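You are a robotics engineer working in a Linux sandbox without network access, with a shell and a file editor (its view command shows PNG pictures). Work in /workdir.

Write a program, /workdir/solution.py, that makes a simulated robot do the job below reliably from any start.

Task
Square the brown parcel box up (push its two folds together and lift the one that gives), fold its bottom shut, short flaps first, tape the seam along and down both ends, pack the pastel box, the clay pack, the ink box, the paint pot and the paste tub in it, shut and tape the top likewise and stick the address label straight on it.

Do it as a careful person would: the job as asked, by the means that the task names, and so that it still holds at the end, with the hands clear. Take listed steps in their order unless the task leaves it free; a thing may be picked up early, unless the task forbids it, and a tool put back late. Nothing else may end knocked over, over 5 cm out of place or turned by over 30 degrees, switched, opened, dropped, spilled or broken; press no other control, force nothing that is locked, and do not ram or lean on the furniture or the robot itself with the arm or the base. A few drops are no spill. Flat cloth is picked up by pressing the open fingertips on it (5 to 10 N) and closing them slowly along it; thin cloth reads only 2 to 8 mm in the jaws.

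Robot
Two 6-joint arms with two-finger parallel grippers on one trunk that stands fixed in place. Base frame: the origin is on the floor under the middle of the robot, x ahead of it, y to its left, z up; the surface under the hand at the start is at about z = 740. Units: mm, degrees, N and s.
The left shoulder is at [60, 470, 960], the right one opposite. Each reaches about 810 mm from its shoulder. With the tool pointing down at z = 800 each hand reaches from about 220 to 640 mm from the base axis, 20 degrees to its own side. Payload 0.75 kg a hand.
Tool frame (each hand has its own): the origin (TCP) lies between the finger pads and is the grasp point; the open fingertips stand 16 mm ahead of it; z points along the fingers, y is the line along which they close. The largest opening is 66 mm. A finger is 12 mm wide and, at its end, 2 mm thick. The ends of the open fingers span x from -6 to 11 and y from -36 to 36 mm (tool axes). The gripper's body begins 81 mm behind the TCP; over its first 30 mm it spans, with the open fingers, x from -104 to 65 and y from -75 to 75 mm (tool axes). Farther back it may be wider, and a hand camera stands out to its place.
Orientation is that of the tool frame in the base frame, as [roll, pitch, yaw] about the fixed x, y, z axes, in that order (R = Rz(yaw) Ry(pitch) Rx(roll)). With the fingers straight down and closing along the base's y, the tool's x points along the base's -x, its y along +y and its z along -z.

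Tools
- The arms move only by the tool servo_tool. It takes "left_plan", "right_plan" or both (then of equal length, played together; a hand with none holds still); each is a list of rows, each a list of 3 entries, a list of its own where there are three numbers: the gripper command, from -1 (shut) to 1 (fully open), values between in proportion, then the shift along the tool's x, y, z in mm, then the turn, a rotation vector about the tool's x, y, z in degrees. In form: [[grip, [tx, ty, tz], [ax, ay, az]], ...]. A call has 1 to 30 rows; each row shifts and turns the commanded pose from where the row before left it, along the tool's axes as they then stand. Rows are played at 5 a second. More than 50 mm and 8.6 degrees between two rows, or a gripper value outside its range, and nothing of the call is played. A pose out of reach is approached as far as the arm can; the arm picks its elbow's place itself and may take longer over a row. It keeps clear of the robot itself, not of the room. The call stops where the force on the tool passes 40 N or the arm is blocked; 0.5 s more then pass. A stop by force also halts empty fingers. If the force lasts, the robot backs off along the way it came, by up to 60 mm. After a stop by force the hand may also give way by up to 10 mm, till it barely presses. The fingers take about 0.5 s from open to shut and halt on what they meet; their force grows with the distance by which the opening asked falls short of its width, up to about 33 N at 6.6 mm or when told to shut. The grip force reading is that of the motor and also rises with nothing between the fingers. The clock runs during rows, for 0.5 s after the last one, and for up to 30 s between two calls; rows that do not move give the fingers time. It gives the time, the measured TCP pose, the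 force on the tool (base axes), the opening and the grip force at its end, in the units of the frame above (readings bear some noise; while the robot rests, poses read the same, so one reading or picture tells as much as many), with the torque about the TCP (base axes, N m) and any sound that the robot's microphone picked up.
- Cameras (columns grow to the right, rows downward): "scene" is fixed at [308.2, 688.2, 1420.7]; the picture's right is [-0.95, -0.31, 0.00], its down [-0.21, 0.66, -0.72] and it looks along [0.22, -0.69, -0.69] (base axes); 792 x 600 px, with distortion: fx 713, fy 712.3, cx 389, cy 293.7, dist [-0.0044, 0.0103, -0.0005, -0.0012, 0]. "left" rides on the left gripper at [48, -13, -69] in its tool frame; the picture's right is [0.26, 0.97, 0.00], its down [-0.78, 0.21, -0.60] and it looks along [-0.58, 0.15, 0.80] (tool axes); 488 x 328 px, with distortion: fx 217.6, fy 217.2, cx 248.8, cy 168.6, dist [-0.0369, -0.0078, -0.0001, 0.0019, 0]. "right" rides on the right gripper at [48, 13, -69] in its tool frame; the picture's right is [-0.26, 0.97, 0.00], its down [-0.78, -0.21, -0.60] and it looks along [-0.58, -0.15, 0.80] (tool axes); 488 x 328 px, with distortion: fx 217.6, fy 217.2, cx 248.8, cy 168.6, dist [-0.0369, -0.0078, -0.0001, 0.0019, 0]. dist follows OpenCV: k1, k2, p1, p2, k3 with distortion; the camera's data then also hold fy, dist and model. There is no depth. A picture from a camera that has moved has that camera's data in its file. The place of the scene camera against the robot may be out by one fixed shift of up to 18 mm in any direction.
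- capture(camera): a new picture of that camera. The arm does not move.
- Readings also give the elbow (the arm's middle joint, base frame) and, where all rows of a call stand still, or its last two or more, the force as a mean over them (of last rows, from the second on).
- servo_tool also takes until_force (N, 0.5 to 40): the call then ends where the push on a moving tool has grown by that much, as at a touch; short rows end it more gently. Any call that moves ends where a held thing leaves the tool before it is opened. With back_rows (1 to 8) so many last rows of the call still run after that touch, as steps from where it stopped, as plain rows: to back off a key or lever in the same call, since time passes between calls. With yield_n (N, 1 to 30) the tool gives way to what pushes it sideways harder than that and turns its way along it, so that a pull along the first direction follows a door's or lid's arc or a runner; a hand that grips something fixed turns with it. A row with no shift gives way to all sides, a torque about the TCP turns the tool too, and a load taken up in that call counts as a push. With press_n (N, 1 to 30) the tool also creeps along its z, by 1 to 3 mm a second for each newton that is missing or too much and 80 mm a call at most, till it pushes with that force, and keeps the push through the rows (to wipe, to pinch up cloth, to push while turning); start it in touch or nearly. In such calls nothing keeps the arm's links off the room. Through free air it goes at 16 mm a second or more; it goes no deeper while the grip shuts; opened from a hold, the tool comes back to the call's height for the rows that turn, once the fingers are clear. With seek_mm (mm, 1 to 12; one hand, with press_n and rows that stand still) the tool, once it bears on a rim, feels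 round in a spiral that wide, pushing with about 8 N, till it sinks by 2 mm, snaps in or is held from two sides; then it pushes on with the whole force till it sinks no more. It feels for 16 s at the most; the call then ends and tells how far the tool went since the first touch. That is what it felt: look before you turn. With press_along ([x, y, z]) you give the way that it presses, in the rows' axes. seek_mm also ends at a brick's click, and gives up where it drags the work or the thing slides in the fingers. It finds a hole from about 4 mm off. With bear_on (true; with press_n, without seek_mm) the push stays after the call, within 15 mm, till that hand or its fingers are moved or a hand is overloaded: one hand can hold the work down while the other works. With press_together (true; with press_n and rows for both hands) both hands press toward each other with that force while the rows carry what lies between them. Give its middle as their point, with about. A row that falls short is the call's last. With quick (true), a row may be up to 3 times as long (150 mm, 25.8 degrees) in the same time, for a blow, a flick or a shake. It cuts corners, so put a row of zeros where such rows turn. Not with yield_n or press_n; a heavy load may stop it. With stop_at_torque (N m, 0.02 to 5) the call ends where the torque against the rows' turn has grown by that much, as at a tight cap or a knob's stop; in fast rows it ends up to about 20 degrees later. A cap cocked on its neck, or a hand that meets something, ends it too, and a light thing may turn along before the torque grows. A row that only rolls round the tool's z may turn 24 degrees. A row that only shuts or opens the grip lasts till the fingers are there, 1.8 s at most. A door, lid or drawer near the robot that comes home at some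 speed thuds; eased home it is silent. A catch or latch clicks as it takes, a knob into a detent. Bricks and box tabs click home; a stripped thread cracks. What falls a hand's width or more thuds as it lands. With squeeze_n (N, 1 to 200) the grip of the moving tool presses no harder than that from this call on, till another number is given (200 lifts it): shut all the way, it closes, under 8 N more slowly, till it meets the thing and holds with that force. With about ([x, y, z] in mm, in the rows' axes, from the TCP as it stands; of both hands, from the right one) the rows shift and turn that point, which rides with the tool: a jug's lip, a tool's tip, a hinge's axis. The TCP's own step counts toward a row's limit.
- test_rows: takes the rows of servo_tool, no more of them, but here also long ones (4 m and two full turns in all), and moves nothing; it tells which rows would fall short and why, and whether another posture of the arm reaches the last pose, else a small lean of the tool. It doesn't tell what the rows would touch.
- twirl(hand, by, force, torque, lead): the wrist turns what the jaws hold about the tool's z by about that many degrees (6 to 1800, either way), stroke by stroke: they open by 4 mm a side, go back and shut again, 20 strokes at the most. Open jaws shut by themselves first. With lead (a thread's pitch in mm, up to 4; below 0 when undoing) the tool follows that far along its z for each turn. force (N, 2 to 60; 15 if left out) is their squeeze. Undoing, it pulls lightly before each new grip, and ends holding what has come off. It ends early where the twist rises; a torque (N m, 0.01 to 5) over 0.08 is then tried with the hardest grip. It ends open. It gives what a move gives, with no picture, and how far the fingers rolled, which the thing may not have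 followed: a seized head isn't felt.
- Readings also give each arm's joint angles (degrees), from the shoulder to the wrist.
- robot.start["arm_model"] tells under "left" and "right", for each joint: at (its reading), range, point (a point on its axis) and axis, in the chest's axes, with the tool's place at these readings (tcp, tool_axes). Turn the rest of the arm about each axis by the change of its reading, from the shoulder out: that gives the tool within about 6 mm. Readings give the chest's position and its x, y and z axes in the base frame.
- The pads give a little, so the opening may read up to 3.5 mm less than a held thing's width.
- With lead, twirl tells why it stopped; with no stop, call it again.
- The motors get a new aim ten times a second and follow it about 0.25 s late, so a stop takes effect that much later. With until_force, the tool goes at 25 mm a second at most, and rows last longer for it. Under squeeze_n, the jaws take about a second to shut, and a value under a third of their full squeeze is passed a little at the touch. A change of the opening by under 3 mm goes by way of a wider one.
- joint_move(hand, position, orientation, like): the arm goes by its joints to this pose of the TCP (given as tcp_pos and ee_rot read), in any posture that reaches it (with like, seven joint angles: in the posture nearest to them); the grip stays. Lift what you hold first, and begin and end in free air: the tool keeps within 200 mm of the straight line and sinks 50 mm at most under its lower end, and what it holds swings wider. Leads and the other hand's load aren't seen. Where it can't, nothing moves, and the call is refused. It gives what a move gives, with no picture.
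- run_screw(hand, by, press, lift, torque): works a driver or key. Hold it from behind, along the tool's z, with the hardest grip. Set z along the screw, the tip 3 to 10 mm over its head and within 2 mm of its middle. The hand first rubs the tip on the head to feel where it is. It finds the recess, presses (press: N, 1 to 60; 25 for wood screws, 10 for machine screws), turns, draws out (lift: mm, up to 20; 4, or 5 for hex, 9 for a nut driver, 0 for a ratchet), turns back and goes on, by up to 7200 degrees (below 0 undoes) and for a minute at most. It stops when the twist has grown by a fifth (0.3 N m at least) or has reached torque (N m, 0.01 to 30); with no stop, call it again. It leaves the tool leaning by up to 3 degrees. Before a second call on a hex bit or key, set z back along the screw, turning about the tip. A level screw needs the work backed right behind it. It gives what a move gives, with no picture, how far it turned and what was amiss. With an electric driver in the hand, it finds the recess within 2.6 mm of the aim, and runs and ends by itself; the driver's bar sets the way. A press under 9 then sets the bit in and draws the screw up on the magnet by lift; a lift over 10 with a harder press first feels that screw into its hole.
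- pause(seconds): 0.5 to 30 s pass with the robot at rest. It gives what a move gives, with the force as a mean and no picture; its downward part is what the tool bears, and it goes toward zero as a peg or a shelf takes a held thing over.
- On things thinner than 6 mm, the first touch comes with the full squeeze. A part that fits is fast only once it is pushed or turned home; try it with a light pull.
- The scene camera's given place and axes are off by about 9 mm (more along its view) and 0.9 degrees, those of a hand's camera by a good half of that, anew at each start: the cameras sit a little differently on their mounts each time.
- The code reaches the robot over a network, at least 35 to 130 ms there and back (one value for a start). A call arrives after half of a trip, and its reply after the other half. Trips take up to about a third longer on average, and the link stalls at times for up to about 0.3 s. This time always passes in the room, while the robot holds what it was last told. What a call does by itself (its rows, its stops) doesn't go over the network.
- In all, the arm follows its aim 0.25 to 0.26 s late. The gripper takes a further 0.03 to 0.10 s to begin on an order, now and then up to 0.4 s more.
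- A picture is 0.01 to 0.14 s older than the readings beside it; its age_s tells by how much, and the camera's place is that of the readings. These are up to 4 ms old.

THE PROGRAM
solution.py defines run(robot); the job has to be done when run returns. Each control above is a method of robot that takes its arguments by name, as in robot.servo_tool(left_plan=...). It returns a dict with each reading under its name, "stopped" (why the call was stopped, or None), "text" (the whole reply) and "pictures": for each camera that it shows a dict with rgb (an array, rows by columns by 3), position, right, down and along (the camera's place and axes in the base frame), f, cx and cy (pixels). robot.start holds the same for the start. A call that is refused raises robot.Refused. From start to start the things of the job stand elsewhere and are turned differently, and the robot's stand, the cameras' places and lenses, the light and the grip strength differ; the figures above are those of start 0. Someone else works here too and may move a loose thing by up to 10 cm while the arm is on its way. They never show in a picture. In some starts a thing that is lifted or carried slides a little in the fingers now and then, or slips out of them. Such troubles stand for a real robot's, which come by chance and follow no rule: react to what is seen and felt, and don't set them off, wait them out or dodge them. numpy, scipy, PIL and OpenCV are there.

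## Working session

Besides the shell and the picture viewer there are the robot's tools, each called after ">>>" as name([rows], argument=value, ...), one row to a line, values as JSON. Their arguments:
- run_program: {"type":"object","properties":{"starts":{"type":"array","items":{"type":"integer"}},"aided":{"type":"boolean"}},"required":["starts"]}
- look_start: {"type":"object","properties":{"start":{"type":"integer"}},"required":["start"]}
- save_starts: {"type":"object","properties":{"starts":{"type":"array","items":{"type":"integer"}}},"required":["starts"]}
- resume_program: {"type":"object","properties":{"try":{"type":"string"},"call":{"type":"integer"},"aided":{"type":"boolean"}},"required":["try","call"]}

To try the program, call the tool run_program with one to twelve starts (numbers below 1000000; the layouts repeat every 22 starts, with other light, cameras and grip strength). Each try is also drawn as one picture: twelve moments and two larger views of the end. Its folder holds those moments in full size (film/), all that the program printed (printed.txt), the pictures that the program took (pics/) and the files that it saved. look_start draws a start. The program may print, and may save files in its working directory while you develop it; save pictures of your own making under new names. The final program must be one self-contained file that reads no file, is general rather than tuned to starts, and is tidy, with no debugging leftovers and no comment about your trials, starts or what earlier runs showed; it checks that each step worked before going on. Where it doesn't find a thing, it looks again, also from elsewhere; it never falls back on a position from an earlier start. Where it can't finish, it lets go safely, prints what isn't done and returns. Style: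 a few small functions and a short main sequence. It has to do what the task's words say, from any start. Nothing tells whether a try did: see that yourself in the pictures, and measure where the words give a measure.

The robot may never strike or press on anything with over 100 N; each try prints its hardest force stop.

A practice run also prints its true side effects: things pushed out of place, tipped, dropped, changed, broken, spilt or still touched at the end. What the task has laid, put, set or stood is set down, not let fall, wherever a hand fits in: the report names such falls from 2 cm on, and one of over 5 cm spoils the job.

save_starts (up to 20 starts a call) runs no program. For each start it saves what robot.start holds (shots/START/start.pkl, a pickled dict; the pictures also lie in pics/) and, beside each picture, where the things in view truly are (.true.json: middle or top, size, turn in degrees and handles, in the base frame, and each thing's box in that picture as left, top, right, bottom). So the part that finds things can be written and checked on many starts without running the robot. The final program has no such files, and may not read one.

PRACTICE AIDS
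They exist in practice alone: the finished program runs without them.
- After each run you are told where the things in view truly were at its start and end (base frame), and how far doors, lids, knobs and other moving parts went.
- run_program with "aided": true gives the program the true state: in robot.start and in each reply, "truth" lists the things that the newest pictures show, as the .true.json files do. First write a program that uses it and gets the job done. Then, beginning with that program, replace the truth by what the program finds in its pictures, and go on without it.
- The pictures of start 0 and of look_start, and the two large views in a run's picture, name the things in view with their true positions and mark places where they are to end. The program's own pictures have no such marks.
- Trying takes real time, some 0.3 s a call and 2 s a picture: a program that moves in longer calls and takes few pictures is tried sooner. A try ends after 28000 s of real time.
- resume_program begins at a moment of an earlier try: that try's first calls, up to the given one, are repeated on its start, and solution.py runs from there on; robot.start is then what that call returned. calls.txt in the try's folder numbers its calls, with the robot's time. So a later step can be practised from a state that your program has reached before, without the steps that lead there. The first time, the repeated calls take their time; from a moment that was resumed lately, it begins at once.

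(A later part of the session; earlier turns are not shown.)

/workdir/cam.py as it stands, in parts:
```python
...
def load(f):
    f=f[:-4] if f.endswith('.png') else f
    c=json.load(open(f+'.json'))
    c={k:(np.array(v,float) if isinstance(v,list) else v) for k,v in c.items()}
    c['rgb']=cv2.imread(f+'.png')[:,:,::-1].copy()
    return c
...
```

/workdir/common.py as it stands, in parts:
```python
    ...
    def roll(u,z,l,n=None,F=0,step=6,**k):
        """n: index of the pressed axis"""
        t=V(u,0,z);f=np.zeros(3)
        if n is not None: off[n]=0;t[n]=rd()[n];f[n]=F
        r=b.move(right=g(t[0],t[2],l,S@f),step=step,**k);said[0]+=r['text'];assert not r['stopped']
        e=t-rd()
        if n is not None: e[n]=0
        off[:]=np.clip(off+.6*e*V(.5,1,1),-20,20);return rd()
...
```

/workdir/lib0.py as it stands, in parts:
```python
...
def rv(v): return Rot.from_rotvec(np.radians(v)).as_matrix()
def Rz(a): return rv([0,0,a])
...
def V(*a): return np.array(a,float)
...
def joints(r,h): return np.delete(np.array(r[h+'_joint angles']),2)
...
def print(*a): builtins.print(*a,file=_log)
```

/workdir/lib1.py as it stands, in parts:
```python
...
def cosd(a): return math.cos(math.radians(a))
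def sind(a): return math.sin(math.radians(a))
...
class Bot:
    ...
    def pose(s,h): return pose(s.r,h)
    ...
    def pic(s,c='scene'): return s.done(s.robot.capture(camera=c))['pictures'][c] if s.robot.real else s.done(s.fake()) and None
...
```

>>> run_program(starts=[0,2,7,9,12,14,21,33], aided=true)

```text
start 0: the program ran to its end; ended at 95 s after 48 calls; force stops 0; side effects: none; picture: runs/080_start0/film.png
truly, at the start (base frame, mm): brown parcel box middle [474.0, -17.0, 742.0], turned -87.0 degrees; pastel box middle [565.0, 349.0, 757.0], turned -66.0 degrees; brown parcel box inside top [435.0, -18.0, 823.0], turned -87.0 degrees; clay pack middle [474.0, 357.0, 760.0], turned -66.0 degrees; ink box middle [399.0, 329.0, 773.0], turned -66.0 degrees; paint pot middle [517.0, 261.0, 769.0], turned 24.0 degrees; paste tub middle [437.0, 242.0, 764.0], turned 24.0 degrees; address label middle [677.0, -245.0, 815.0], turned -107.0 degrees; brown parcel box front bottom flap middle [388.0, -21.0, 742.0], turned to 0.0 degrees (shut 90.0, open 0.0); brown parcel box left bottom flap middle [390.0, 10.0, 748.0], turned to 0.0 degrees (shut 90.0, open 0.0); goods tray middle [492.0, 316.0, 745.0], turned -66.0 degrees; brown parcel box back bottom flap middle [395.0, -180.0, 751.0], turned to 0.0 degrees (shut 90.0, open 0.0); brown parcel box left wall middle [473.0, 13.0, 748.0], turned to 2.0 degrees (shut 90.0, open 0.0); brown parcel box back wall middle [481.0, -176.0, 751.0], turned to 178.0 degrees (shut 90.0, open 0.0); brown parcel box left top flap middle [555.0, 17.0, 748.0], turned to 0.0 degrees (shut 90.0, open 0.0); brown parcel box front top flap middle [560.0, -13.0, 742.0], turned to 0.0 degrees (shut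 90.0, open 0.0)
truly, at the end (base frame, mm): brown parcel box middle [474.0, -17.0, 742.0], turned -87.0 degrees; pastel box middle [565.0, 349.0, 757.0], turned -66.0 degrees; brown parcel box inside top [435.0, -18.0, 823.0], turned -87.0 degrees; clay pack middle [474.0, 357.0, 760.0], turned -66.0 degrees; ink box middle [399.0, 329.0, 773.0], turned -66.0 degrees; paint pot middle [517.0, 261.0, 769.0], turned 24.0 degrees; paste tub middle [437.0, 242.0, 764.0], turned 24.0 degrees; address label middle [677.0, -245.0, 815.0], turned -107.0 degrees; red tape gun middle [502.0, -420.0, 769.0], turned -5.0 degrees; goods tray middle [492.0, 316.0, 745.0], turned -66.0 degrees; brown parcel box right bottom flap middle [400.0, -210.0, 745.0], turned to -0.0 degrees (shut 90.0, open 0.0); brown parcel box back bottom flap middle [395.0, -180.0, 751.0], turned to 0.0 degrees (shut 90.0, open 0.0); brown parcel box back wall middle [481.0, -176.0, 751.0], turned to 178.0 degrees (shut 90.0, open 0.0)
truly, parts that move: brown parcel box front bottom flap turns from 90 (shut) to 0 (open) degrees: 0 at the start, 0 to 0 on the way, 0 at the end; brown parcel box left bottom flap turns from 90 (shut) to 0 (open) degrees: 0 at the start, 0 to 0 on the way, 0 at the end; brown parcel box back bottom flap turns from 90 (shut) to 0 (open) degrees: 0 at the start, 0 to 0 on the way, 0 at the end; brown parcel box left wall turns from 90 (shut) to 0 (open) degrees: 2 at the start, 2 to 2 on the way, 2 at the end; brown parcel box back wall turns from 90 (shut) to 0 (open) degrees: 178 at the start, 178 to 178 on the way, 178 at the end; brown parcel box left top flap turns from 90 (shut) to 0 (open) degrees: 0 at the start, 0 to 0 on the way, 0 at the end; brown parcel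 box front top flap turns from 90 (shut) to 0 (open) degrees: 0 at the start, 0 to 0 on the way, 0 at the end; brown parcel box back top flap turns from 90 (shut) to 0 (open) degrees: 0 at the start, 0 to 0 on the way, 0 at the end

start 2: the program ran to its end; ended at 97 s after 48 calls; force stops 0; side effects: none; picture: runs/080_start2/film.png
truly, at the start (base frame, mm): brown parcel box middle [465.0, -75.0, 742.0], turned -90.0 degrees; pastel box middle [557.0, 370.0, 757.0], turned -43.0 degrees; brown parcel box inside top [425.0, -75.0, 823.0], turned -90.0 degrees; clay pack middle [469.0, 343.0, 760.0], turned -43.0 degrees; ink box middle [411.0, 288.0, 773.0], turned -43.0 degrees; paint pot middle [546.0, 271.0, 769.0], turned 47.0 degrees; paste tub middle [480.0, 223.0, 764.0], turned 47.0 degrees; address label middle [679.0, -230.0, 815.0], turned -90.0 degrees; brown parcel box left bottom flap middle [383.0, -45.0, 748.0], turned to 0.0 degrees (shut 90.0, open 0.0); brown parcel box front bottom flap middle [379.0, -75.0, 742.0], turned to 0.0 degrees (shut 90.0, open 0.0); brown parcel box left wall middle [465.0, -45.0, 748.0], turned to 2.0 degrees (shut 90.0, open 0.0); brown parcel box back bottom flap middle [379.0, -235.0, 751.0], turned to 0.0 degrees (shut 90.0, open 0.0); brown parcel box right bottom flap middle [383.0, -265.0, 745.0], turned to -0.0 degrees (shut 90.0, open 0.0); brown parcel box back wall middle [465.0, -235.0, 751.0], turned to 178.0 degrees (shut 90.0, open 0.0); brown parcel box left top flap middle [547.0, -45.0, 748.0], turned to 0.0 degrees (shut 90.0, open 0.0); brown parcel box front top flap middle [551.0, -75.0, 742.0], turned to 0.0 degrees (shut 90.0, open 0.0)
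truly, at the end (base frame, mm): pastel box middle [557.0, 370.0, 757.0], turned -43.0 degrees; brown parcel box inside top [425.0, -75.0, 823.0], turned -90.0 degrees; clay pack middle [469.0, 343.0, 760.0], turned -43.0 degrees; ink box middle [411.0, 288.0, 773.0], turned -43.0 degrees; paint pot middle [546.0, 271.0, 769.0], turned 47.0 degrees; paste tub middle [480.0, 223.0, 764.0], turned 47.0 degrees; address label middle [679.0, -230.0, 815.0], turned -90.0 degrees; red tape gun middle [496.0, -440.0, 769.0], turned 0.0 degrees; brown parcel box right bottom flap middle [383.0, -265.0, 745.0], turned to -0.0 degrees (shut 90.0, open 0.0); brown parcel box back bottom flap middle [379.0, -235.0, 751.0], turned to 0.0 degrees (shut 90.0, open 0.0); goods tray middle [502.0, 312.0, 745.0], turned -43.0 degrees; brown parcel box back wall middle [465.0, -235.0, 751.0], turned to 178.0 degrees (shut 90.0, open 0.0); brown parcel box back top flap middle [551.0, -235.0, 751.0], turned to 0.0 degrees (shut 90.0, open 0.0)
truly, parts that move: brown parcel box left bottom flap turns from 90 (shut) to 0 (open) degrees: 0 at the start, 0 to 0 on the way, 0 at the end; brown parcel box front bottom flap turns from 90 (shut) to 0 (open) degrees: 0 at the start, 0 to 0 on the way, 0 at the end; brown parcel box left wall turns from 90 (shut) to 0 (open) degrees: 2 at the start, 2 to 2 on the way, 2 at the end; brown parcel box back bottom flap turns from 90 (shut) to 0 (open) degrees: 0 at the start, 0 to 0 on the way, 0 at the end; brown parcel box right bottom flap turns from 90 (shut) to 0 (open) degrees: -0 at the start, -0 to -0 on the way, -0 at the end; brown parcel box back wall turns from 90 (shut) to 0 (open) degrees: 178 at the start, 178 to 178 on the way,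 178 at the end; brown parcel box left top flap turns from 90 (shut) to 0 (open) degrees: 0 at the start, 0 to 0 on the way, 0 at the end; brown parcel box front top flap turns from 90 (shut) to 0 (open) degrees: 0 at the start, 0 to 0 on the way, 0 at the end

start 7: the program ran to its end; ended at 99 s after 48 calls; force stops 0; side effects: none; picture: runs/080_start7/film.png
truly, at the start (base frame, mm): brown parcel box middle [480.0, -32.0, 742.0], turned -86.0 degrees; pastel box middle [655.0, 228.0, 757.0], turned -121.0 degrees; brown parcel box inside top [440.0, -35.0, 823.0], turned -86.0 degrees; clay pack middle [610.0, 309.0, 760.0], turned -121.0 degrees; ink box middle [544.0, 354.0, 773.0], turned -121.0 degrees; paint pot middle [555.0, 219.0, 769.0], turned -31.0 degrees; paste tub middle [495.0, 273.0, 764.0], turned -31.0 degrees; address label middle [721.0, -197.0, 815.0], turned -86.0 degrees; goods tray middle [587.0, 270.0, 745.0], turned -121.0 degrees; brown parcel box left bottom flap middle [395.0, -8.0, 748.0], turned to 0.0 degrees (shut 90.0, open 0.0); brown parcel box front bottom flap middle [393.0, -39.0, 742.0], turned to 0.0 degrees (shut 90.0, open 0.0); brown parcel box back bottom flap middle [405.0, -198.0, 751.0], turned to 0.0 degrees (shut 90.0, open 0.0); brown parcel box left wall middle [477.0, -2.0, 748.0], turned to 2.0 degrees (shut 90.0, open 0.0); brown parcel box right bottom flap middle [412.0, -228.0, 745.0], turned to -0.0 degrees (shut 90.0, open 0.0); brown parcel box back wall middle [492.0, -192.0, 751.0], turned to 178.0 degrees (shut 90.0, open 0.0); brown parcel box left top flap middle [560.0, 4.0, 748.0], turned to 0.0 degrees (shut 90.0, open 0.0)
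truly, at the end (base frame, mm): pastel box middle [655.0, 228.0, 757.0], turned -121.0 degrees; clay pack middle [610.0, 309.0, 760.0], turned -121.0 degrees; ink box middle [544.0, 354.0, 773.0], turned -121.0 degrees; paint pot middle [555.0, 219.0, 769.0], turned -31.0 degrees; paste tub middle [495.0, 273.0, 764.0], turned -31.0 degrees; address label middle [721.0, -197.0, 815.0], turned -86.0 degrees; brown parcel box right bottom flap middle [412.0, -228.0, 745.0], turned to -0.0 degrees (shut 90.0, open 0.0); red tape gun middle [559.0, -371.0, 769.0], turned 0.0 degrees; brown parcel box back bottom flap middle [405.0, -198.0, 751.0], turned to 0.0 degrees (shut 90.0, open 0.0); brown parcel box back wall middle [492.0, -192.0, 751.0], turned to 178.0 degrees (shut 90.0, open 0.0)
truly, parts that move: brown parcel box left bottom flap turns from 90 (shut) to 0 (open) degrees: 0 at the start, 0 to 0 on the way, 0 at the end; brown parcel box front bottom flap turns from 90 (shut) to 0 (open) degrees: 0 at the start, 0 to 0 on the way, 0 at the end; brown parcel box back bottom flap turns from 90 (shut) to 0 (open) degrees: 0 at the start, 0 to 0 on the way, 0 at the end; brown parcel box left wall turns from 90 (shut) to 0 (open) degrees: 2 at the start, 2 to 2 on the way, 2 at the end; brown parcel box right bottom flap turns from 90 (shut) to 0 (open) degrees: -0 at the start, -0 to -0 on the way, -0 at the end; brown parcel box back wall turns from 90 (shut) to 0 (open) degrees: 178 at the start, 178 to 178 on the way, 178 at the end; brown parcel box left top flap turns from 90 (shut) to 0 (open) degrees: 0 at the start, 0 to 0 on the way, 0 at the end; brown parcel box right wall turns from 90 (shut) to 0 (open) degrees: 2 at the start, 2 to 2 on the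 way, 2 at the end

start 9: the program ran to its end; ended at 96 s after 48 calls; force stops 0; side effects: none; picture: runs/080_start9/film.png
truly, at the start (base frame, mm): brown parcel box middle [412.0, -66.0, 742.0], turned -73.0 degrees; pastel box middle [615.0, 277.0, 757.0], turned -116.0 degrees; brown parcel box inside top [374.0, -78.0, 823.0], turned -73.0 degrees; clay pack middle [563.0, 353.0, 760.0], turned -116.0 degrees; ink box middle [493.0, 392.0, 773.0], turned -116.0 degrees; paint pot middle [517.0, 258.0, 769.0], turned -26.0 degrees; paste tub middle [451.0, 306.0, 764.0], turned -26.0 degrees; address label middle [691.0, -213.0, 815.0], turned -101.0 degrees; brown parcel box left bottom flap middle [325.0, -62.0, 748.0], turned to 0.0 degrees (shut 90.0, open 0.0); brown parcel box front bottom flap middle [330.0, -92.0, 742.0], turned to 0.0 degrees (shut 90.0, open 0.0); goods tray middle [543.0, 312.0, 745.0], turned -116.0 degrees; brown parcel box left wall middle [403.0, -37.0, 748.0], turned to 2.0 degrees (shut 90.0, open 0.0); brown parcel box left top flap middle [482.0, -13.0, 748.0], turned to 0.0 degrees (shut 90.0, open 0.0); brown parcel box back bottom flap middle [377.0, -244.0, 751.0], turned to 0.0 degrees (shut 90.0, open 0.0); brown parcel box front top flap middle [495.0, -40.0, 742.0], turned to 0.0 degrees (shut 90.0, open 0.0); brown parcel box back wall middle [460.0, -219.0, 751.0], turned to 178.0 degrees (shut 90.0, open 0.0)
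truly, at the end (base frame, mm): pastel box middle [615.0, 277.0, 757.0], turned -116.0 degrees; brown parcel box inside top [374.0, -78.0, 823.0], turned -73.0 degrees; clay pack middle [563.0, 353.0, 760.0], turned -116.0 degrees; ink box middle [493.0, 392.0, 773.0], turned -116.0 degrees; paint pot middle [517.0, 258.0, 769.0], turned -26.0 degrees; paste tub middle [451.0, 306.0, 764.0], turned -26.0 degrees; address label middle [691.0, -213.0, 815.0], turned -101.0 degrees; red tape gun middle [477.0, -424.0, 769.0], turned 5.0 degrees; brown parcel box back bottom flap middle [377.0, -244.0, 751.0], turned to 0.0 degrees (shut 90.0, open 0.0); brown parcel box right wall middle [469.0, -248.0, 745.0], turned to 2.0 degrees (shut 90.0, open 0.0); goods tray middle [543.0, 312.0, 745.0], turned -116.0 degrees; brown parcel box back wall middle [460.0, -219.0, 751.0], turned to 178.0 degrees (shut 90.0, open 0.0)
truly, parts that move: brown parcel box left bottom flap turns from 90 (shut) to 0 (open) degrees: 0 at the start, 0 to 0 on the way, 0 at the end; brown parcel box front bottom flap turns from 90 (shut) to 0 (open) degrees: 0 at the start, 0 to 0 on the way, 0 at the end; brown parcel box left wall turns from 90 (shut) to 0 (open) degrees: 2 at the start, 2 to 2 on the way, 2 at the end; brown parcel box left top flap turns from 90 (shut) to 0 (open) degrees: 0 at the start, 0 to 0 on the way, 0 at the end; brown parcel box back bottom flap turns from 90 (shut) to 0 (open) degrees: 0 at the start, 0 to 0 on the way, 0 at the end; brown parcel box front top flap turns from 90 (shut) to 0 (open) degrees: 0 at the start, 0 to 0 on the way, 0 at the end; brown parcel box back wall turns from 90 (shut) to 0 (open) degrees: 178 at the start, 178 to 178 on the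 way, 178 at the end; brown parcel box right bottom flap turns from 90 (shut) to 0 (open) degrees: -0 at the start, -0 to -0 on the way, -0 at the end

start 12: the program ran to its end; ended at 95 s after 48 calls; force stops 0; side effects: none; picture: runs/080_start12/film.png
truly, at the start (base frame, mm): pastel box middle [510.0, 388.0, 757.0], turned 9.0 degrees; brown parcel box inside top [460.0, -77.0, 823.0], turned -86.0 degrees; clay pack middle [477.0, 302.0, 760.0], turned 9.0 degrees; ink box middle [484.0, 222.0, 773.0], turned 9.0 degrees; paint pot middle [581.0, 318.0, 769.0], turned 99.0 degrees; paste tub middle [578.0, 236.0, 764.0], turned 99.0 degrees; address label middle [682.0, -255.0, 815.0], turned -83.0 degrees; brown parcel box left bottom flap middle [416.0, -50.0, 748.0], turned to 0.0 degrees (shut 90.0, open 0.0); brown parcel box front bottom flap middle [414.0, -81.0, 742.0], turned to 0.0 degrees (shut 90.0, open 0.0); brown parcel box back bottom flap middle [425.0, -240.0, 751.0], turned to 0.0 degrees (shut 90.0, open 0.0); brown parcel box left wall middle [498.0, -45.0, 748.0], turned to 2.0 degrees (shut 90.0, open 0.0); brown parcel box back wall middle [511.0, -234.0, 751.0], turned to 178.0 degrees (shut 90.0, open 0.0); brown parcel box left top flap middle [580.0, -39.0, 748.0], turned to 0.0 degrees (shut 90.0, open 0.0); brown parcel box front top flap middle [586.0, -68.0, 742.0], turned to 0.0 degrees (shut 90.0, open 0.0)
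truly, at the end (base frame, mm): pastel box middle [510.0, 388.0, 757.0], turned 9.0 degrees; brown parcel box inside top [460.0, -77.0, 823.0], turned -86.0 degrees; clay pack middle [477.0, 302.0, 760.0], turned 9.0 degrees; ink box middle [484.0, 222.0, 773.0], turned 9.0 degrees; paint pot middle [581.0, 318.0, 769.0], turned 99.0 degrees; paste tub middle [578.0, 236.0, 764.0], turned 99.0 degrees; address label middle [682.0, -255.0, 815.0], turned -83.0 degrees; red tape gun middle [459.0, -426.0, 769.0], turned 16.0 degrees; brown parcel box back bottom flap middle [425.0, -240.0, 751.0], turned to 0.0 degrees (shut 90.0, open 0.0); goods tray middle [522.0, 309.0, 745.0], turned 9.0 degrees; brown parcel box back wall middle [511.0, -234.0, 751.0], turned to 178.0 degrees (shut 90.0, open 0.0)
truly, parts that move: brown parcel box left bottom flap turns from 90 (shut) to 0 (open) degrees: 0 at the start, 0 to 0 on the way, 0 at the end; brown parcel box front bottom flap turns from 90 (shut) to 0 (open) degrees: 0 at the start, 0 to 0 on the way, 0 at the end; brown parcel box back bottom flap turns from 90 (shut) to 0 (open) degrees: 0 at the start, 0 to 0 on the way, 0 at the end; brown parcel box left wall turns from 90 (shut) to 0 (open) degrees: 2 at the start, 2 to 2 on the way, 2 at the end; brown parcel box back wall turns from 90 (shut) to 0 (open) degrees: 178 at the start, 178 to 178 on the way, 178 at the end; brown parcel box left top flap turns from 90 (shut) to 0 (open) degrees: 0 at the start, 0 to 0 on the way, 0 at the end; brown parcel box front top flap turns from 90 (shut) to 0 (open) degrees: 0 at the start, 0 to 0 on the way, 0 at the end; brown parcel box back top flap turns from 90 (shut) to 0 (open) degrees: 0 at the start, 0 to 0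 on the way, 0 at the end

start 14: the program ran to its end; ended at 95 s after 48 calls; force stops 0; side effects: none; picture: runs/080_start14/film.png
truly, at the start (base frame, mm): brown parcel box middle [465.0, 25.0, 742.0], turned -90.0 degrees; pastel box middle [519.0, 267.0, 757.0], turned 114.0 degrees; brown parcel box inside top [425.0, 25.0, 823.0], turned -90.0 degrees; clay pack middle [610.0, 259.0, 760.0], turned 114.0 degrees; ink box middle [685.0, 287.0, 773.0], turned 114.0 degrees; paint pot middle [568.0, 355.0, 769.0], turned -156.0 degrees; paste tub middle [647.0, 374.0, 764.0], turned -156.0 degrees; address label middle [679.0, -130.0, 815.0], turned -90.0 degrees; goods tray middle [592.0, 300.0, 745.0], turned 114.0 degrees; brown parcel box back bottom flap middle [379.0, -135.0, 751.0], turned to 0.0 degrees (shut 90.0, open 0.0); brown parcel box back wall middle [465.0, -135.0, 751.0], turned to 178.0 degrees (shut 90.0, open 0.0); brown parcel box front bottom flap middle [379.0, 25.0, 742.0], turned to 0.0 degrees (shut 90.0, open 0.0); brown parcel box left bottom flap middle [383.0, 55.0, 748.0], turned to 0.0 degrees (shut 90.0, open 0.0); brown parcel box left wall middle [465.0, 55.0, 748.0], turned to 2.0 degrees (shut 90.0, open 0.0); brown parcel box back top flap middle [551.0, -135.0, 751.0], turned to 0.0 degrees (shut 90.0, open 0.0); brown parcel box front top flap middle [551.0, 25.0, 742.0], turned to 0.0 degrees (shut 90.0, open 0.0)
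truly, at the end (base frame, mm): brown parcel box middle [465.0, 25.0, 742.0], turned -90.0 degrees; pastel box middle [519.0, 267.0, 757.0], turned 114.0 degrees; brown parcel box inside top [425.0, 25.0, 823.0], turned -90.0 degrees; clay pack middle [610.0, 259.0, 760.0], turned 114.0 degrees; ink box middle [685.0, 287.0, 773.0], turned 114.0 degrees; paint pot middle [568.0, 355.0, 769.0], turned -156.0 degrees; paste tub middle [647.0, 374.0, 764.0], turned -156.0 degrees; address label middle [679.0, -130.0, 815.0], turned -90.0 degrees; red tape gun middle [496.0, -340.0, 769.0], turned 0.0 degrees; brown parcel box right bottom flap middle [383.0, -165.0, 745.0], turned to -0.0 degrees (shut 90.0, open 0.0); goods tray middle [592.0, 300.0, 745.0], turned 114.0 degrees; brown parcel box back bottom flap middle [379.0, -135.0, 751.0], turned to 0.0 degrees (shut 90.0, open 0.0)
truly, parts that move: brown parcel box back bottom flap turns from 90 (shut) to 0 (open) degrees: 0 at the start, 0 to 0 on the way, 0 at the end; brown parcel box back wall turns from 90 (shut) to 0 (open) degrees: 178 at the start, 178 to 178 on the way, 178 at the end; brown parcel box front bottom flap turns from 90 (shut) to 0 (open) degrees: 0 at the start, 0 to 0 on the way, 0 at the end; brown parcel box left bottom flap turns from 90 (shut) to 0 (open) degrees: 0 at the start, 0 to 0 on the way, 0 at the end; brown parcel box left wall turns from 90 (shut) to 0 (open) degrees: 2 at the start, 2 to 2 on the way, 2 at the end; brown parcel box back top flap turns from 90 (shut) to 0 (open) degrees: 0 at the start, 0 to 0 on the way, 0 at the end; brown parcel box front top flap turns from 90 (shut) to 0 (open) degrees: 0 at the start, 0 to 0 on the way, 0 at the end; brown parcel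 box left top flap turns from 90 (shut) to 0 (open) degrees: 0 at the start, 0 to 0 on the way, 0 at the end

start 21: the program ran to its end; ended at 96 s after 48 calls; force stops 0; side effects: none; picture: runs/080_start21/film.png
truly, at the start (base frame, mm): pastel box middle [458.0, 379.0, 757.0], turned 53.0 degrees; brown parcel box inside top [462.0, 15.0, 823.0], turned -123.0 degrees; clay pack middle [494.0, 295.0, 760.0], turned 53.0 degrees; ink box middle [555.0, 242.0, 773.0], turned 53.0 degrees; paint pot middle [558.0, 378.0, 769.0], turned 143.0 degrees; paste tub middle [612.0, 318.0, 764.0], turned 143.0 degrees; address label middle [688.0, -206.0, 815.0], turned -88.0 degrees; brown parcel box back bottom flap middle [337.0, -95.0, 751.0], turned to 0.0 degrees (shut 90.0, open 0.0); brown parcel box right bottom flap middle [324.0, -122.0, 745.0], turned to -0.0 degrees (shut 90.0, open 0.0); goods tray middle [521.0, 331.0, 745.0], turned 53.0 degrees; brown parcel box left bottom flap middle [443.0, 63.0, 748.0], turned to 0.0 degrees (shut 90.0, open 0.0); brown parcel box back wall middle [409.0, -141.0, 751.0], turned to 178.0 degrees (shut 90.0, open 0.0); brown parcel box right wall middle [393.0, -167.0, 745.0], turned to 2.0 degrees (shut 90.0, open 0.0); brown parcel box front bottom flap middle [423.0, 40.0, 742.0], turned to 0.0 degrees (shut 90.0, open 0.0); brown parcel box left wall middle [512.0, 19.0, 748.0], turned to 2.0 degrees (shut 90.0, open 0.0); brown parcel box back top flap middle [482.0, -188.0, 751.0], turned to 0.0 degrees (shut 90.0, open 0.0)
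truly, at the end (base frame, mm): brown parcel box middle [496.0, -7.0, 742.0], turned -123.0 degrees; pastel box middle [458.0, 379.0, 757.0], turned 53.0 degrees; brown parcel box inside top [462.0, 15.0, 823.0], turned -123.0 degrees; clay pack middle [494.0, 295.0, 760.0], turned 53.0 degrees; ink box middle [555.0, 242.0, 773.0], turned 53.0 degrees; paint pot middle [558.0, 378.0, 769.0], turned 143.0 degrees; paste tub middle [612.0, 318.0, 764.0], turned 143.0 degrees; address label middle [688.0, -206.0, 815.0], turned -88.0 degrees; red tape gun middle [526.0, -429.0, 769.0], turned 8.0 degrees; goods tray middle [521.0, 331.0, 745.0], turned 53.0 degrees; brown parcel box right top flap middle [462.0, -211.0, 745.0], turned to -0.0 degrees (shut 90.0, open 0.0); brown parcel box right wall middle [393.0, -167.0, 745.0], turned to 2.0 degrees (shut 90.0, open 0.0); brown parcel box back top flap middle [482.0, -188.0, 751.0], turned to 0.0 degrees (shut 90.0, open 0.0); brown parcel box back wall middle [409.0, -141.0, 751.0], turned to 178.0 degrees (shut 90.0, open 0.0)
truly, parts that move: brown parcel box back bottom flap turns from 90 (shut) to 0 (open) degrees: 0 at the start, 0 to 0 on the way, 0 at the end; brown parcel box right bottom flap turns from 90 (shut) to 0 (open) degrees: -0 at the start, -0 to -0 on the way, -0 at the end; brown parcel box left bottom flap turns from 90 (shut) to 0 (open) degrees: 0 at the start, 0 to 0 on the way, 0 at the end; brown parcel box back wall turns from 90 (shut) to 0 (open) degrees: 178 at the start, 178 to 178 on the way, 178 at the end; brown parcel box right wall turns from 90 (shut) to 0 (open) degrees: 2 at the start, 2 to 2 on the way, 2 at the end; brown parcel box front bottom flap turns from 90 (shut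) to 0 (open) degrees: 0 at the start, 0 to 0 on the way, 0 at the end; brown parcel box left wall turns from 90 (shut) to 0 (open) degrees: 2 at the start, 2 to 2 on the way, 2 at the end; brown parcel box back top flap turns from 90 (shut) to 0 (open) degrees: 0 at the start, 0 to 0 on the way, 0 at the end

start 33: the program ran to its end; ended at 100 s after 48 calls; force stops 0; side effects: none; picture: runs/080_start33/film.png
truly, at the start (base frame, mm): brown parcel box middle [465.0, -25.0, 742.0], turned -90.0 degrees; pastel box middle [524.0, 411.0, 757.0], turned 19.0 degrees; brown parcel box inside top [425.0, -25.0, 823.0], turned -90.0 degrees; clay pack middle [508.0, 320.0, 760.0], turned 19.0 degrees; ink box middle [529.0, 243.0, 773.0], turned 19.0 degrees; paint pot middle [607.0, 355.0, 769.0], turned 109.0 degrees; paste tub middle [619.0, 274.0, 764.0], turned 109.0 degrees; address label middle [679.0, -180.0, 815.0], turned -90.0 degrees; goods tray middle [550.0, 335.0, 745.0], turned 19.0 degrees; brown parcel box front bottom flap middle [379.0, -25.0, 742.0], turned to 0.0 degrees (shut 90.0, open 0.0); brown parcel box left bottom flap middle [383.0, 5.0, 748.0], turned to 0.0 degrees (shut 90.0, open 0.0); brown parcel box back bottom flap middle [379.0, -185.0, 751.0], turned to 0.0 degrees (shut 90.0, open 0.0); brown parcel box right bottom flap middle [383.0, -215.0, 745.0], turned to -0.0 degrees (shut 90.0, open 0.0); brown parcel box left wall middle [465.0, 5.0, 748.0], turned to 2.0 degrees (shut 90.0, open 0.0); brown parcel box back wall middle [465.0, -185.0, 751.0], turned to 178.0 degrees (shut 90.0, open 0.0); brown parcel box right wall middle [465.0, -215.0, 745.0], turned to 2.0 degrees (shut 90.0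, open 0.0)
truly, at the end (base frame, mm): pastel box middle [524.0, 411.0, 757.0], turned 19.0 degrees; brown parcel box inside top [425.0, -25.0, 823.0], turned -90.0 degrees; clay pack middle [508.0, 320.0, 760.0], turned 19.0 degrees; ink box middle [529.0, 243.0, 773.0], turned 19.0 degrees; paint pot middle [607.0, 355.0, 769.0], turned 109.0 degrees; paste tub middle [619.0, 274.0, 764.0], turned 109.0 degrees; address label middle [679.0, -180.0, 815.0], turned -90.0 degrees; red tape gun middle [496.0, -390.0, 769.0], turned 0.0 degrees; brown parcel box right bottom flap middle [383.0, -215.0, 745.0], turned to -0.0 degrees (shut 90.0, open 0.0); goods tray middle [550.0, 335.0, 745.0], turned 19.0 degrees; brown parcel box back bottom flap middle [379.0, -185.0, 751.0], turned to 0.0 degrees (shut 90.0, open 0.0); brown parcel box right wall middle [465.0, -215.0, 745.0], turned to 2.0 degrees (shut 90.0, open 0.0); brown parcel box back wall middle [465.0, -185.0, 751.0], turned to 178.0 degrees (shut 90.0, open 0.0)
truly, parts that move: brown parcel box front bottom flap turns from 90 (shut) to 0 (open) degrees: 0 at the start, 0 to 0 on the way, 0 at the end; brown parcel box left bottom flap turns from 90 (shut) to 0 (open) degrees: 0 at the start, 0 to 0 on the way, 0 at the end; brown parcel box back bottom flap turns from 90 (shut) to 0 (open) degrees: 0 at the start, 0 to 0 on the way, 0 at the end; brown parcel box right bottom flap turns from 90 (shut) to 0 (open) degrees: -0 at the start, -0 to -0 on the way, -0 at the end; brown parcel box left wall turns from 90 (shut) to 0 (open) degrees: 2 at the start, 2 to 2 on the way, 2 at the end; brown parcel box back wall turns from 90 (shut) to 0 (open) degrees: 178 at the start, 178 to 178 on the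 way, 178 at the end; brown parcel box right wall turns from 90 (shut) to 0 (open) degrees: 2 at the start, 2 to 2 on the way, 2 at the end; brown parcel box left top flap turns from 90 (shut) to 0 (open) degrees: 0 at the start, 0 to 0 on the way, 0 at the end
```

```bash
cd /workdir; for r in $(ls -d runs/* | tail -8); do echo $r; tail -1 $r/log.txt; grep -i 'warn\|exc\|stop' $r/log.txt; done
```

```text
runs/080_start0
{'name': 'red tape gun', 'centre': [502.0, -420.0, 769.0], 'size': [307.0, 125.0, 58.0], 'yaw': -5.0, 'tilt': 0, 'foot_top_z': [740.0, 798.0], 'handles': [[407.0, -430.0, 769.0]]} 66.05411005020142 1797891373.9067423
runs/080_start12
{'name': 'red tape gun', 'centre': [459.0, -426.0, 769.0], 'size': [307.0, 125.0, 58.0], 'yaw': 16.0, 'tilt': 0, 'foot_top_z': [740.0, 798.0], 'handles': [[374.0, -469.0, 769.0]]} 66.98090863227844 1797891350.8954995
runs/080_start14
{'name': 'red tape gun', 'centre': [496.0, -340.0, 769.0], 'size': [307.0, 125.0, 58.0], 'yaw': 0.0, 'tilt': 0, 'foot_top_z': [740.0, 798.0], 'handles': [[402.0, -357.0, 769.0]]} 69.66689562797546 1797891370.300158
runs/080_start2
{'name': 'red tape gun', 'centre': [496.0, -440.0, 769.0], 'size': [307.0, 125.0, 58.0], 'yaw': 0.0, 'tilt': 0, 'foot_top_z': [740.0, 798.0], 'handles': [[402.0, -457.0, 769.0]]} 67.75224661827087 1797891372.1334066
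runs/080_start21
{'name': 'red tape gun', 'centre': [526.0, -429.0, 769.0], 'size': [307.0, 125.0, 58.0], 'yaw': 8.0, 'tilt': 0, 'foot_top_z': [740.0, 798.0], 'handles': [[436.0, -459.0, 769.0]]} 71.46614933013916 1797891350.7756624
runs/080_start33
{'name': 'red tape gun', 'centre': [496.0, -390.0, 769.0], 'size': [307.0, 125.0, 58.0], 'yaw': 0.0, 'tilt': 0, 'foot_top_z': [740.0, 798.0], 'handles': [[402.0, -407.0, 769.0]]} 74.92617726325989 1797891346.7902207
runs/080_start7
{'name': 'red tape gun', 'centre': [559.0, -371.0, 769.0], 'size': [307.0, 125.0, 58.0], 'yaw': 0.0, 'tilt': 0, 'foot_top_z': [740.0, 798.0], 'handles': [[466.0, -389.0, 769.0]]} 71.88380432128906 1797891346.565381
runs/080_start9
{'name': 'red tape gun', 'centre': [477.0, -424.0, 769.0], 'size': [307.0, 125.0, 58.0], 'yaw': 5.0, 'tilt': 0, 'foot_top_z': [740.0, 798.0], 'handles': [[386.0, -449.0, 769.0]]} 65.18665862083435 1797891373.9256568
```

```bash
cd /workdir; cat > vd.py <<'E'
import pickle,cv2,numpy as np,sys
def mont(ims,cols,sc=1,out='/workdir/v/a.png'):
    ims=[cv2.resize(i,None,fx=sc,fy=sc,interpolation=cv2.INTER_CUBIC if sc>1 else cv2.INTER_AREA) if sc!=1 else i for i in ims]
    H=max(i.shape[0] for i in ims);W=max(i.shape[1] for i in ims);M=np.zeros((-(-len(ims)//cols)*H,cols*W,3),np.uint8)
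    for k,i in enumerate(ims): M[k//cols*H:k//cols*H+i.shape[0],k%cols*W:k%cols*W+i.shape[1]]=i if i.ndim==3 else i[...,None]
    cv2.imwrite(out,M[:,:,::-1])
def data(r): return pickle.load(open(f'/workdir/runs/{r}/data.pkl','rb'))
E
python3 -c "
from vd import *
D=data('080_start9');print(D[1]['pic'].keys());mont([d['pic']['rgb'] for d in D[1:13]],3)"
```

```text
dict_keys(['position', 'right', 'down', 'along', 'f', 'cx', 'cy', 'fy', 'dist', 'model', 'age_s', 'rgb'])
```

View /workdir/v/a.png

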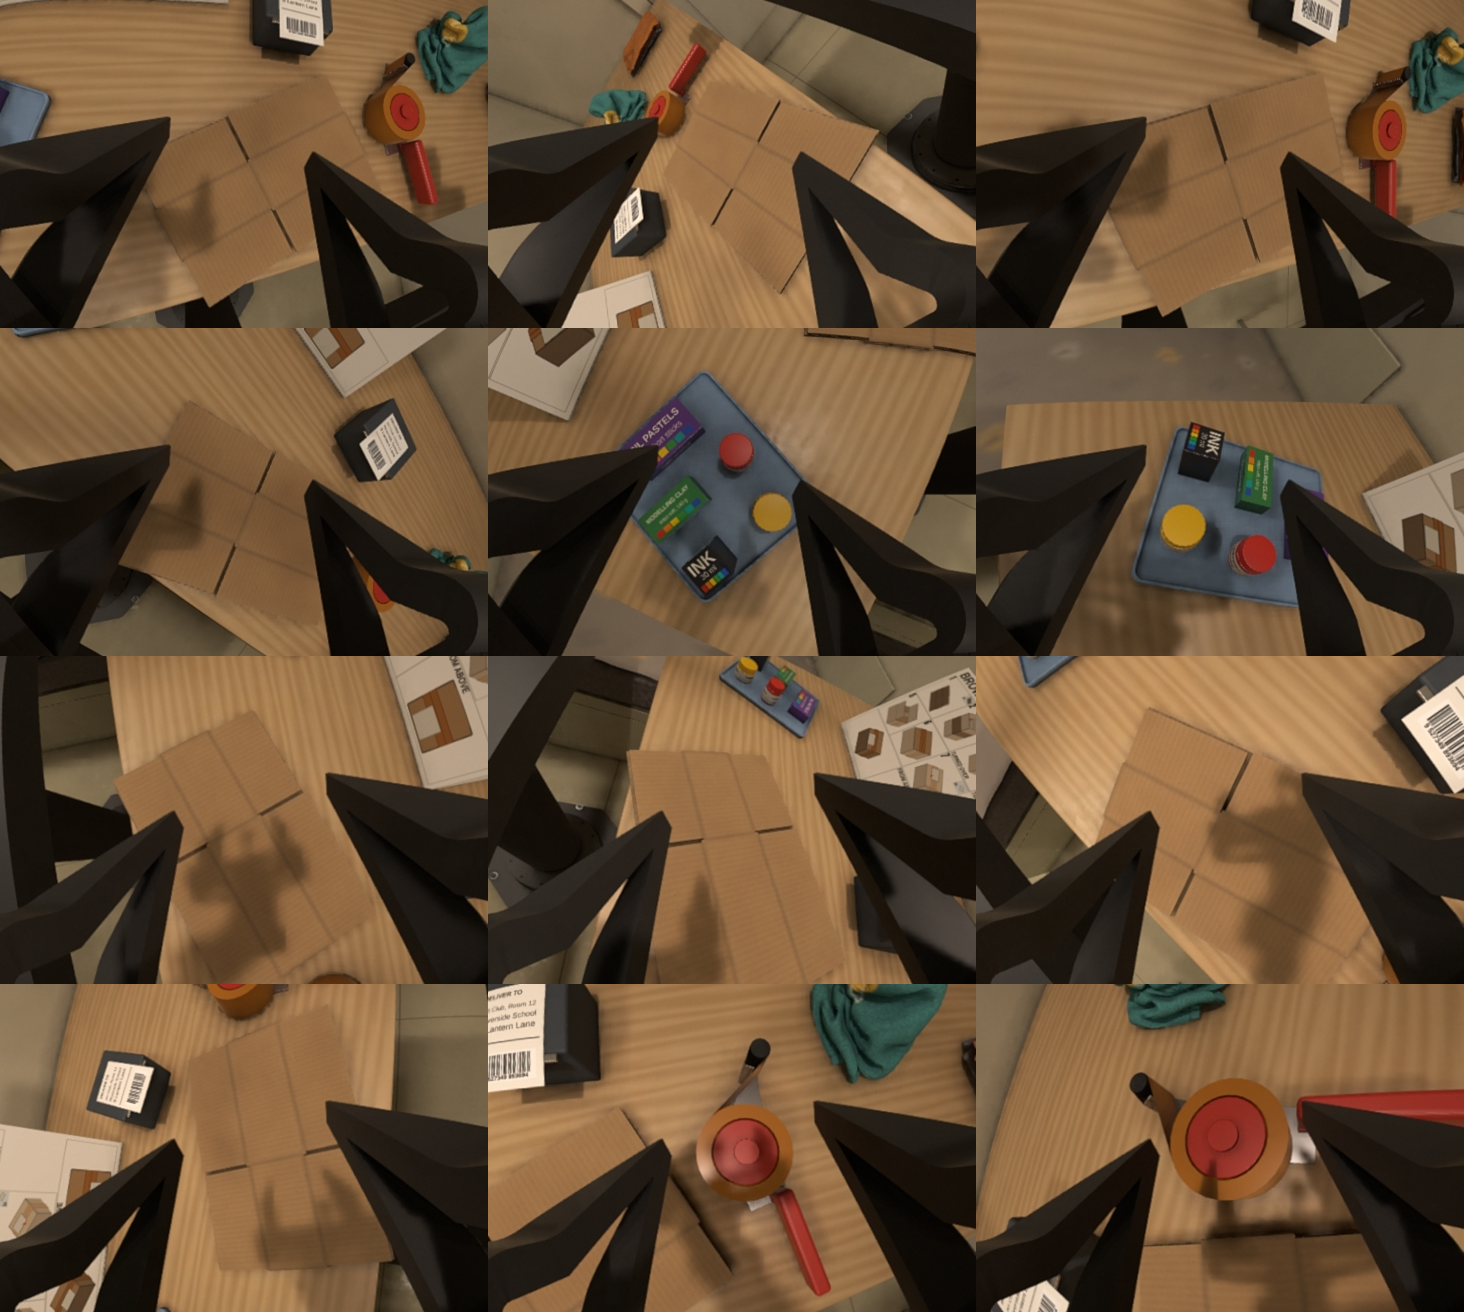

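```bash
cd /workdir; cat > vis0.py <<'E'
from lib1 import *
from scipy.ndimage import map_coordinates
class View:
    def __init__(s,pic):
        s.f=V(pic['f'],pic['fy']);s.c=V(pic['cx'],pic['cy'])
        K=np.array([[s.f[0],0,s.c[0]],[0,s.f[1],s.c[1]],[0,0,1]])
        s.rgb=cv2.undistort(np.asarray(pic['rgb']),K,np.array(pic['dist'],float))
        s.eye=V(*pic['position']);s.R=np.array([pic['right'],pic['down'],pic['along']],float).T
        s.E=None
    def px(s,P,fix=np.zeros(6)):
        q=(P-s.eye-fix[:3])@(rv(fix[3:])@s.R)
        return q[...,:2]/np.maximum(q[...,2:],1)*s.f+s.c
    def edges(s):
        if s.E is not None: return s.E
        im=s.rgb.astype(np.float32);log=np.log(im+15);y,x=np.mgrid[-9:10,-9:10].astype(np.float32);E=[]
        grey=log.mean(2);ch=np.dstack([grey,2*(log[...,0]-log[...,2]),3*(log[...,0]-log[...,1])])
        for a in range(0,180,15):
            t,n=x*cosd(a)+y*sind(a),y*cosd(a)-x*sind(a);g=np.exp(-t*t/40-n*n/2.4);g/=g.sum()
            step=np.linalg.norm(cv2.filter2D(ch,-1,g*n*2.2),axis=2);k=g*(n*n-1.2)*2.4;line=cv2.filter2D(grey,-1,k-g*k.sum())
            E.append(np.maximum(step,line))
        E=np.array(E);E=np.maximum(E-.6*np.roll(E,6,0),0);E=E/(E+.08)
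        sm=cv2.blur(im,(3,3));dark=(sm[...,0]<1.45*sm[...,2]+4)&(sm.max(2)<.55*np.percentile(sm.max(2),85))
        s.hidden=cv2.dilate(cv2.morphologyEx(dark.astype(np.uint8),cv2.MORPH_OPEN,np.ones((9,9))),np.ones((9,9)))>0
        s.hidden[:5]=s.hidden[-5:]=s.hidden[:,:5]=s.hidden[:,-5:]=True
        E[:,s.hidden]=.25;s.E=E;return E
def pieces(lines,size=18):
    out=[]
    for a,b in np.array(lines,float):
        n=max(1,round(np.linalg.norm(b-a)/size));out+=[(a+(b-a)*k/n,a+(b-a)*(k+1)/n) for k in range(n)]
    return np.array(out)
def flat_model():
    L=[]
    for k in(-1,1):
        L+=[((k*124,110,5),(k*124,-48,7)),((k*126,-52,11),(k*126,-268,10)),((k*44,110,7),(k*44,-48,12)),((k*46,-52,12),(k*46,-268,11)),((k*48,-50,11),(k*124,-50,11))]
    L+=[((-124,111,5),(124,111,5)),((-126,-270,9),(126,-270,9)),((-44,-50,12),(44,-50,12))]
    return pieces(L)
def locate(uv):
    d=uv[...,1,:]-uv[...,0,:];a=np.degrees(np.arctan2(d[...,1],d[...,0]))
    return uv.mean(-2),np.rint(a/15).astype(int)%12,d
def lookup(E,m,k):
    return E[k,np.clip(np.rint(m[...,1]).astype(int),0,E.shape[1]-1),np.clip(np.rint(m[...,0]).astype(int),0,E.shape[2]-1)]
def soft(E,r): return np.array([cv2.blur(cv2.dilate(e,np.ones((r,r))),(r,r)) for e in E])
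def place(M,x,y,a): return M@Rz(a).T+V(x,y,740)
def refine(views,project,x,mean,sigma,radii=(8,6,4,3,2,2)):
    """project(x) -> list of uv pieces, one array per view"""
    x=np.array(x,float)
    for r in radii:
        A=[np.diag(1/sigma)];y=[(mean-x)/sigma];uv=project(x);J=[[(q-p).mean(1)/.05 for p,q in zip(uv,project(x+.05*e))] for e in np.eye(len(x))];sc=[]
        for i,v in enumerate(views):
            m,k,d=locate(uv[i]);n=d[:,::-1]*[-1,1]/np.maximum(np.linalg.norm(d,axis=1),1e-6)[:,None];t=np.arange(-r,r+.1,.5)
            q=m[:,None]+t[:,None]*n[:,None];e=map_coordinates(v.edges(),[k[:,None]+0*t,q[...,1],q[...,0]],order=1,mode='nearest')
            w=e**4*np.exp(-(t/r)**2*1.5)+1e-9;best=t[w.argmax(1)];w2=w*(np.abs(t-best[:,None])<=1.5);off=(w2*t).sum(1)/w2.sum(1)
            seen=~lookup(v.hidden[None],m,0*k);wt=seen*np.clip(e.max(1)-.15,0,.4)/.4/np.sqrt(1+(off/(r/2.5))**2)/max(1.5,r/2)
            A.append(np.array([(j[i]*n).sum(1) for j in J]).T*wt[:,None]);y.append(off*wt);sc.append((e[seen][:,np.abs(t)<=1].max(1)))
        A=np.vstack(A);x=x+np.linalg.lstsq(A,np.concatenate(y),rcond=None)[0]
    sc=np.concatenate(sc)
    return x,(sc-.25).sum(),sc.mean() if len(sc) else 0,np.sqrt(np.diag(np.linalg.inv(A.T@A)))
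def draw(v,uv,col=(0,255,0),k=2):
    im=cv2.resize(v.rgb,None,fx=k,fy=k,interpolation=cv2.INTER_CUBIC)
    for p,q in (uv+.5)*k-.5:
        if np.abs([p,q]).max()<5000: cv2.line(im,tuple(((p*.75+q*.25)*16).astype(int)),tuple(((q*.75+p*.25)*16).astype(int)),col,1,cv2.LINE_AA,4)
    return im
E
cat > t.py <<'E'
from vis0 import *
from vd import *
import time
M=flat_model();out=[];ims=[]
for st in (9,0,2,7,12,14,21,33):
    D=data(f'080_start{st}');t=D[-1]['T']['box inside'];a=t['yaw']+90;c=V(*t['top'])+Rz(a)@V(40,0,0);P=place(M,c[0],c[1],a)
    for d in D:
        if d['tag'][-1] not in '0123r': continue
        v=View(d['pic']);E=soft(v.edges(),5);rng=np.random.default_rng(0)
        F=np.c_[np.zeros((3000,3)),rng.normal(0,3 if d['cam']!='scene' else 1,(3000,3))]
        sc=np.array([lookup(E,*locate(v.px(P,f))[:2]).mean() for f in F])
        sg=V(8,8,8,4,4,4) if d['cam']!='scene' else V(15,15,15,.6,.6,.6)
        r=max((refine([v],lambda x:[v.px(P,x)],F[i],np.zeros(6),sg) for i in np.argsort(-sc)[:6]),key=lambda r:r[1])
        o=f"{st} {d['tag']:7s} {r[0]} {r[2]:.2f} sd{r[3]}"
        if d['cam']!='scene':
            p,R=pose(d['r'],d['cam']);tcp=v.eye+r[0][:3]+rv(r[0][3:])@(p-v.eye)-p
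            o+=f" tool rot {R.T@r[0][3:]} tcp {tcp}"
            out.append((st,d['cam'],joints(d['r'],d['cam']),r[0],r[3],v.eye,p,R,r[2]))
        builtins.print(o) if st in(9,0,2) else 0
        if st==9: ims.append(draw(v,v.px(P,r[0]),k=1) if d['cam']!='scene' else cv2.resize(draw(v,v.px(P,r[0]),k=1),(488,370))[:328])
mont(ims,3);pickle.dump(out,open('err.pkl','wb'))
E
time python3 t.py
```

```text
9 clear   [-9.4  1.6  2.4  0.2  0.5  0.1] 0.56 sd[7.9 6.4 7.4 0.4 0.4 0.2]
9 left0   [ 4.   1.3  0.5  2.6 -0.1  0.1] 0.48 sd[4.1 3.1 1.6 0.5 0.6 0.2] tool rot [ 1.8 -0.9  1.6] tcp [ 4.1  4.9 -0.7]
9 left1   [-2.6  6.5  0.7 -0.8 -0.1 -2.1] 0.49 sd[3.9 2.3 2.  0.4 0.6 0.2] tool rot [-0.2  1.9  1.2] tcp [-4.3  4.7  1.5]
9 left2   [ 3.9 -0.7  1.8  2.6  0.1 -0.5] 0.46 sd[3.  2.1 1.8 0.4 0.5 0.2] tool rot [ 1.8 -0.9  1.7] tcp [3.5 2.9 0.2]
9 left3   [-0.3  6.3 -2.   2.1 -0.4  1.5] 0.51 sd[3.9 2.8 1.7 0.4 0.6 0.2] tool rot [1.9 1.7 0.3] tcp [ 0.8  9.8 -2.7]
9 right0  [  4.9   6.  -10.5  -2.4  -0.4   4.1] 0.49 sd[4.  3.  0.9 0.4 0.6 0.2] tool rot [ 2.6 -1.5 -3.7] tcp [  4.6   2.8 -11. ]
9 right1  [ 5.4  8.1 -6.1 -1.   0.2  5.9] 0.51 sd[2.6 2.6 2.5 0.5 0.5 0.2] tool rot [ 4.8  2.4 -2.5] tcp [ 1.2  9.8 -6.9]
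9 right2  [-7.8  0.4 -7.3 -2.1 -2.6  3.3] 0.51 sd[2.8 2.  1.2 0.3 0.5 0.2] tool rot [-0.8 -0.5 -4.6] tcp [-4.9 -3.5 -8.6]
9 right3  [ 2.6 -0.2  5.3 -2.8 -1.5  1.3] 0.47 sd[3.5 2.7 1.4 0.4 0.6 0.2] tool rot [ 1.6  2.9 -0.9] tcp [ 4.8 -3.4  6.2]
0 clear   [-7.3 13.2 12.5 -0.3  0.1  0. ] 0.54 sd[5.4 3.  5.5 0.2 0.3 0.2]
0 left0   [ 2.5 -0.4 -1.  -0.8  0.1  0.3] 0.51 sd[4.4 2.6 1.4 0.4 0.7 0.2] tool rot [-0.3  0.3 -0.7] tcp [ 2.6 -1.4 -0.6]
0 left1   [ 2.5 -3.8 -1.8  0.9  1.5  0.5] 0.50 sd[2.8 2.3 2.5 0.4 0.5 0.3] tool rot [-0.7 -0.  -1.6] tcp [ 1.3 -2.5 -3.2]
0 left2   [ 0.2 -2.9 -1.7 -0.4 -0.2  0.9] 0.48 sd[3.8 1.8 0.9 0.3 0.6 0.2] tool rot [ 0.2  0.5 -0.8] tcp [ 1.  -3.5 -1.5]
0 left3   [ 2.  -4.3  2.2 -0.3 -0.4  1.1] 0.50 sd[3.  2.7 1.9 0.4 0.5 0.2] tool rot [ 0.3  0.5 -1.1] tcp [ 3.1 -4.3  2.6]
0 right0  [  4.5  -1.2 -10.4   1.8   2.   -2. ] 0.55 sd[3.3 2.5 1.  0.4 0.5 0.2] tool rot [-0.1  1.2  3.1] tcp [  2.2   1.3 -10.1]
0 right1  [ 7.1 -1.3 -9.3  0.9  2.7 -1. ] 0.58 sd[1.8 1.9 1.9 0.3 0.4 0.2] tool rot [0.1 0.3 3. ] tcp [  4.4  -0.7 -10. ]
0 right2  [  0.8  -1.6 -10.3   2.3   1.1  -1.8] 0.54 sd[2.8 1.7 0.9 0.3 0.5 0.2] tool rot [0.9 1.4 2.7] tcp [-0.3  2.3 -9.3]
0 right3  [ 8.4 -4.8 -9.2  1.8 -0.8 -0.7] 0.53 sd[2.7 2.3 1.6 0.3 0.5 0.2] tool rot [ 0.4 -1.4  1.6] tcp [ 9.5 -2.6 -8.9]
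2 clear   [-0.   1.6 -8.7  0.1  0.4  0.1] 0.57 sd[9.1 8.2 9.4 0.3 0.4 0.3]
2 left0   [ 1.8 -8.1 -1.2  2.7 -2.5 -3.6] 0.50 sd[4.5 2.5 1.5 0.4 0.7 0.2] tool rot [-0.3  0.8  5.1] tcp [ 3.6 -4.8 -2.1]
2 left1   [-1.7 -4.8 -6.7  3.6 -1.8 -4.5] 0.56 sd[2.9 1.9 2.6 0.3 0.5 0.3] tool rot [-5.1  0.9  3.1] tcp [-3.5 -2.6 -9. ]
2 left2   [ -1.6 -10.6  -2.2   3.1  -2.8  -4.1] 0.47 sd[3.4 1.8 1.1 0.3 0.6 0.2] tool rot [0.2 0.5 5.8] tcp [-0.4 -6.1 -4.3]
2 left3   [ 1.1 -5.5  2.   1.7 -3.1 -2.3] 0.50 sd[3.9 2.8 2.7 0.4 0.7 0.3] tool rot [-2.2  2.7  2.4] tcp [ 4.1 -4.4  2.8]
2 right0  [ -1.1 -10.3  -0.1   2.7  -0.5  -0.9] 0.48 sd[4.6 3.2 1.5 0.5 0.7 0.2] tool rot [-1.2  2.5  0.9] tcp [-0.1 -6.4  0.7]
2 right1  [ 0.6 -5.7 -2.5  2.  -2.  -2.7] 0.48 sd[2.6 2.7 3.  0.4 0.5 0.3] tool rot [-3.9  0.1 -0.2] tcp [ 4.7 -4.9 -0.1]
2 right2  [-5.3 -7.5  1.1  2.3 -0.5 -0.2] 0.47 sd[3.6 2.3 1.1 0.4 0.6 0.2] tool rot [0.8 2.1 0.5] tcp [-4.5 -4.3  1.6]
2 right3  [ 0.7 -3.8 -1.   2.2  3.  -0.4] 0.45 sd[3.9 2.9 2.2 0.4 0.7 0.2] tool rot [-2.2 -2.9 -0.9] tcp [-3.5 -0.9 -2.4]
real	2m48.407s
user	2m32.974s
sys	0m9.426s
```

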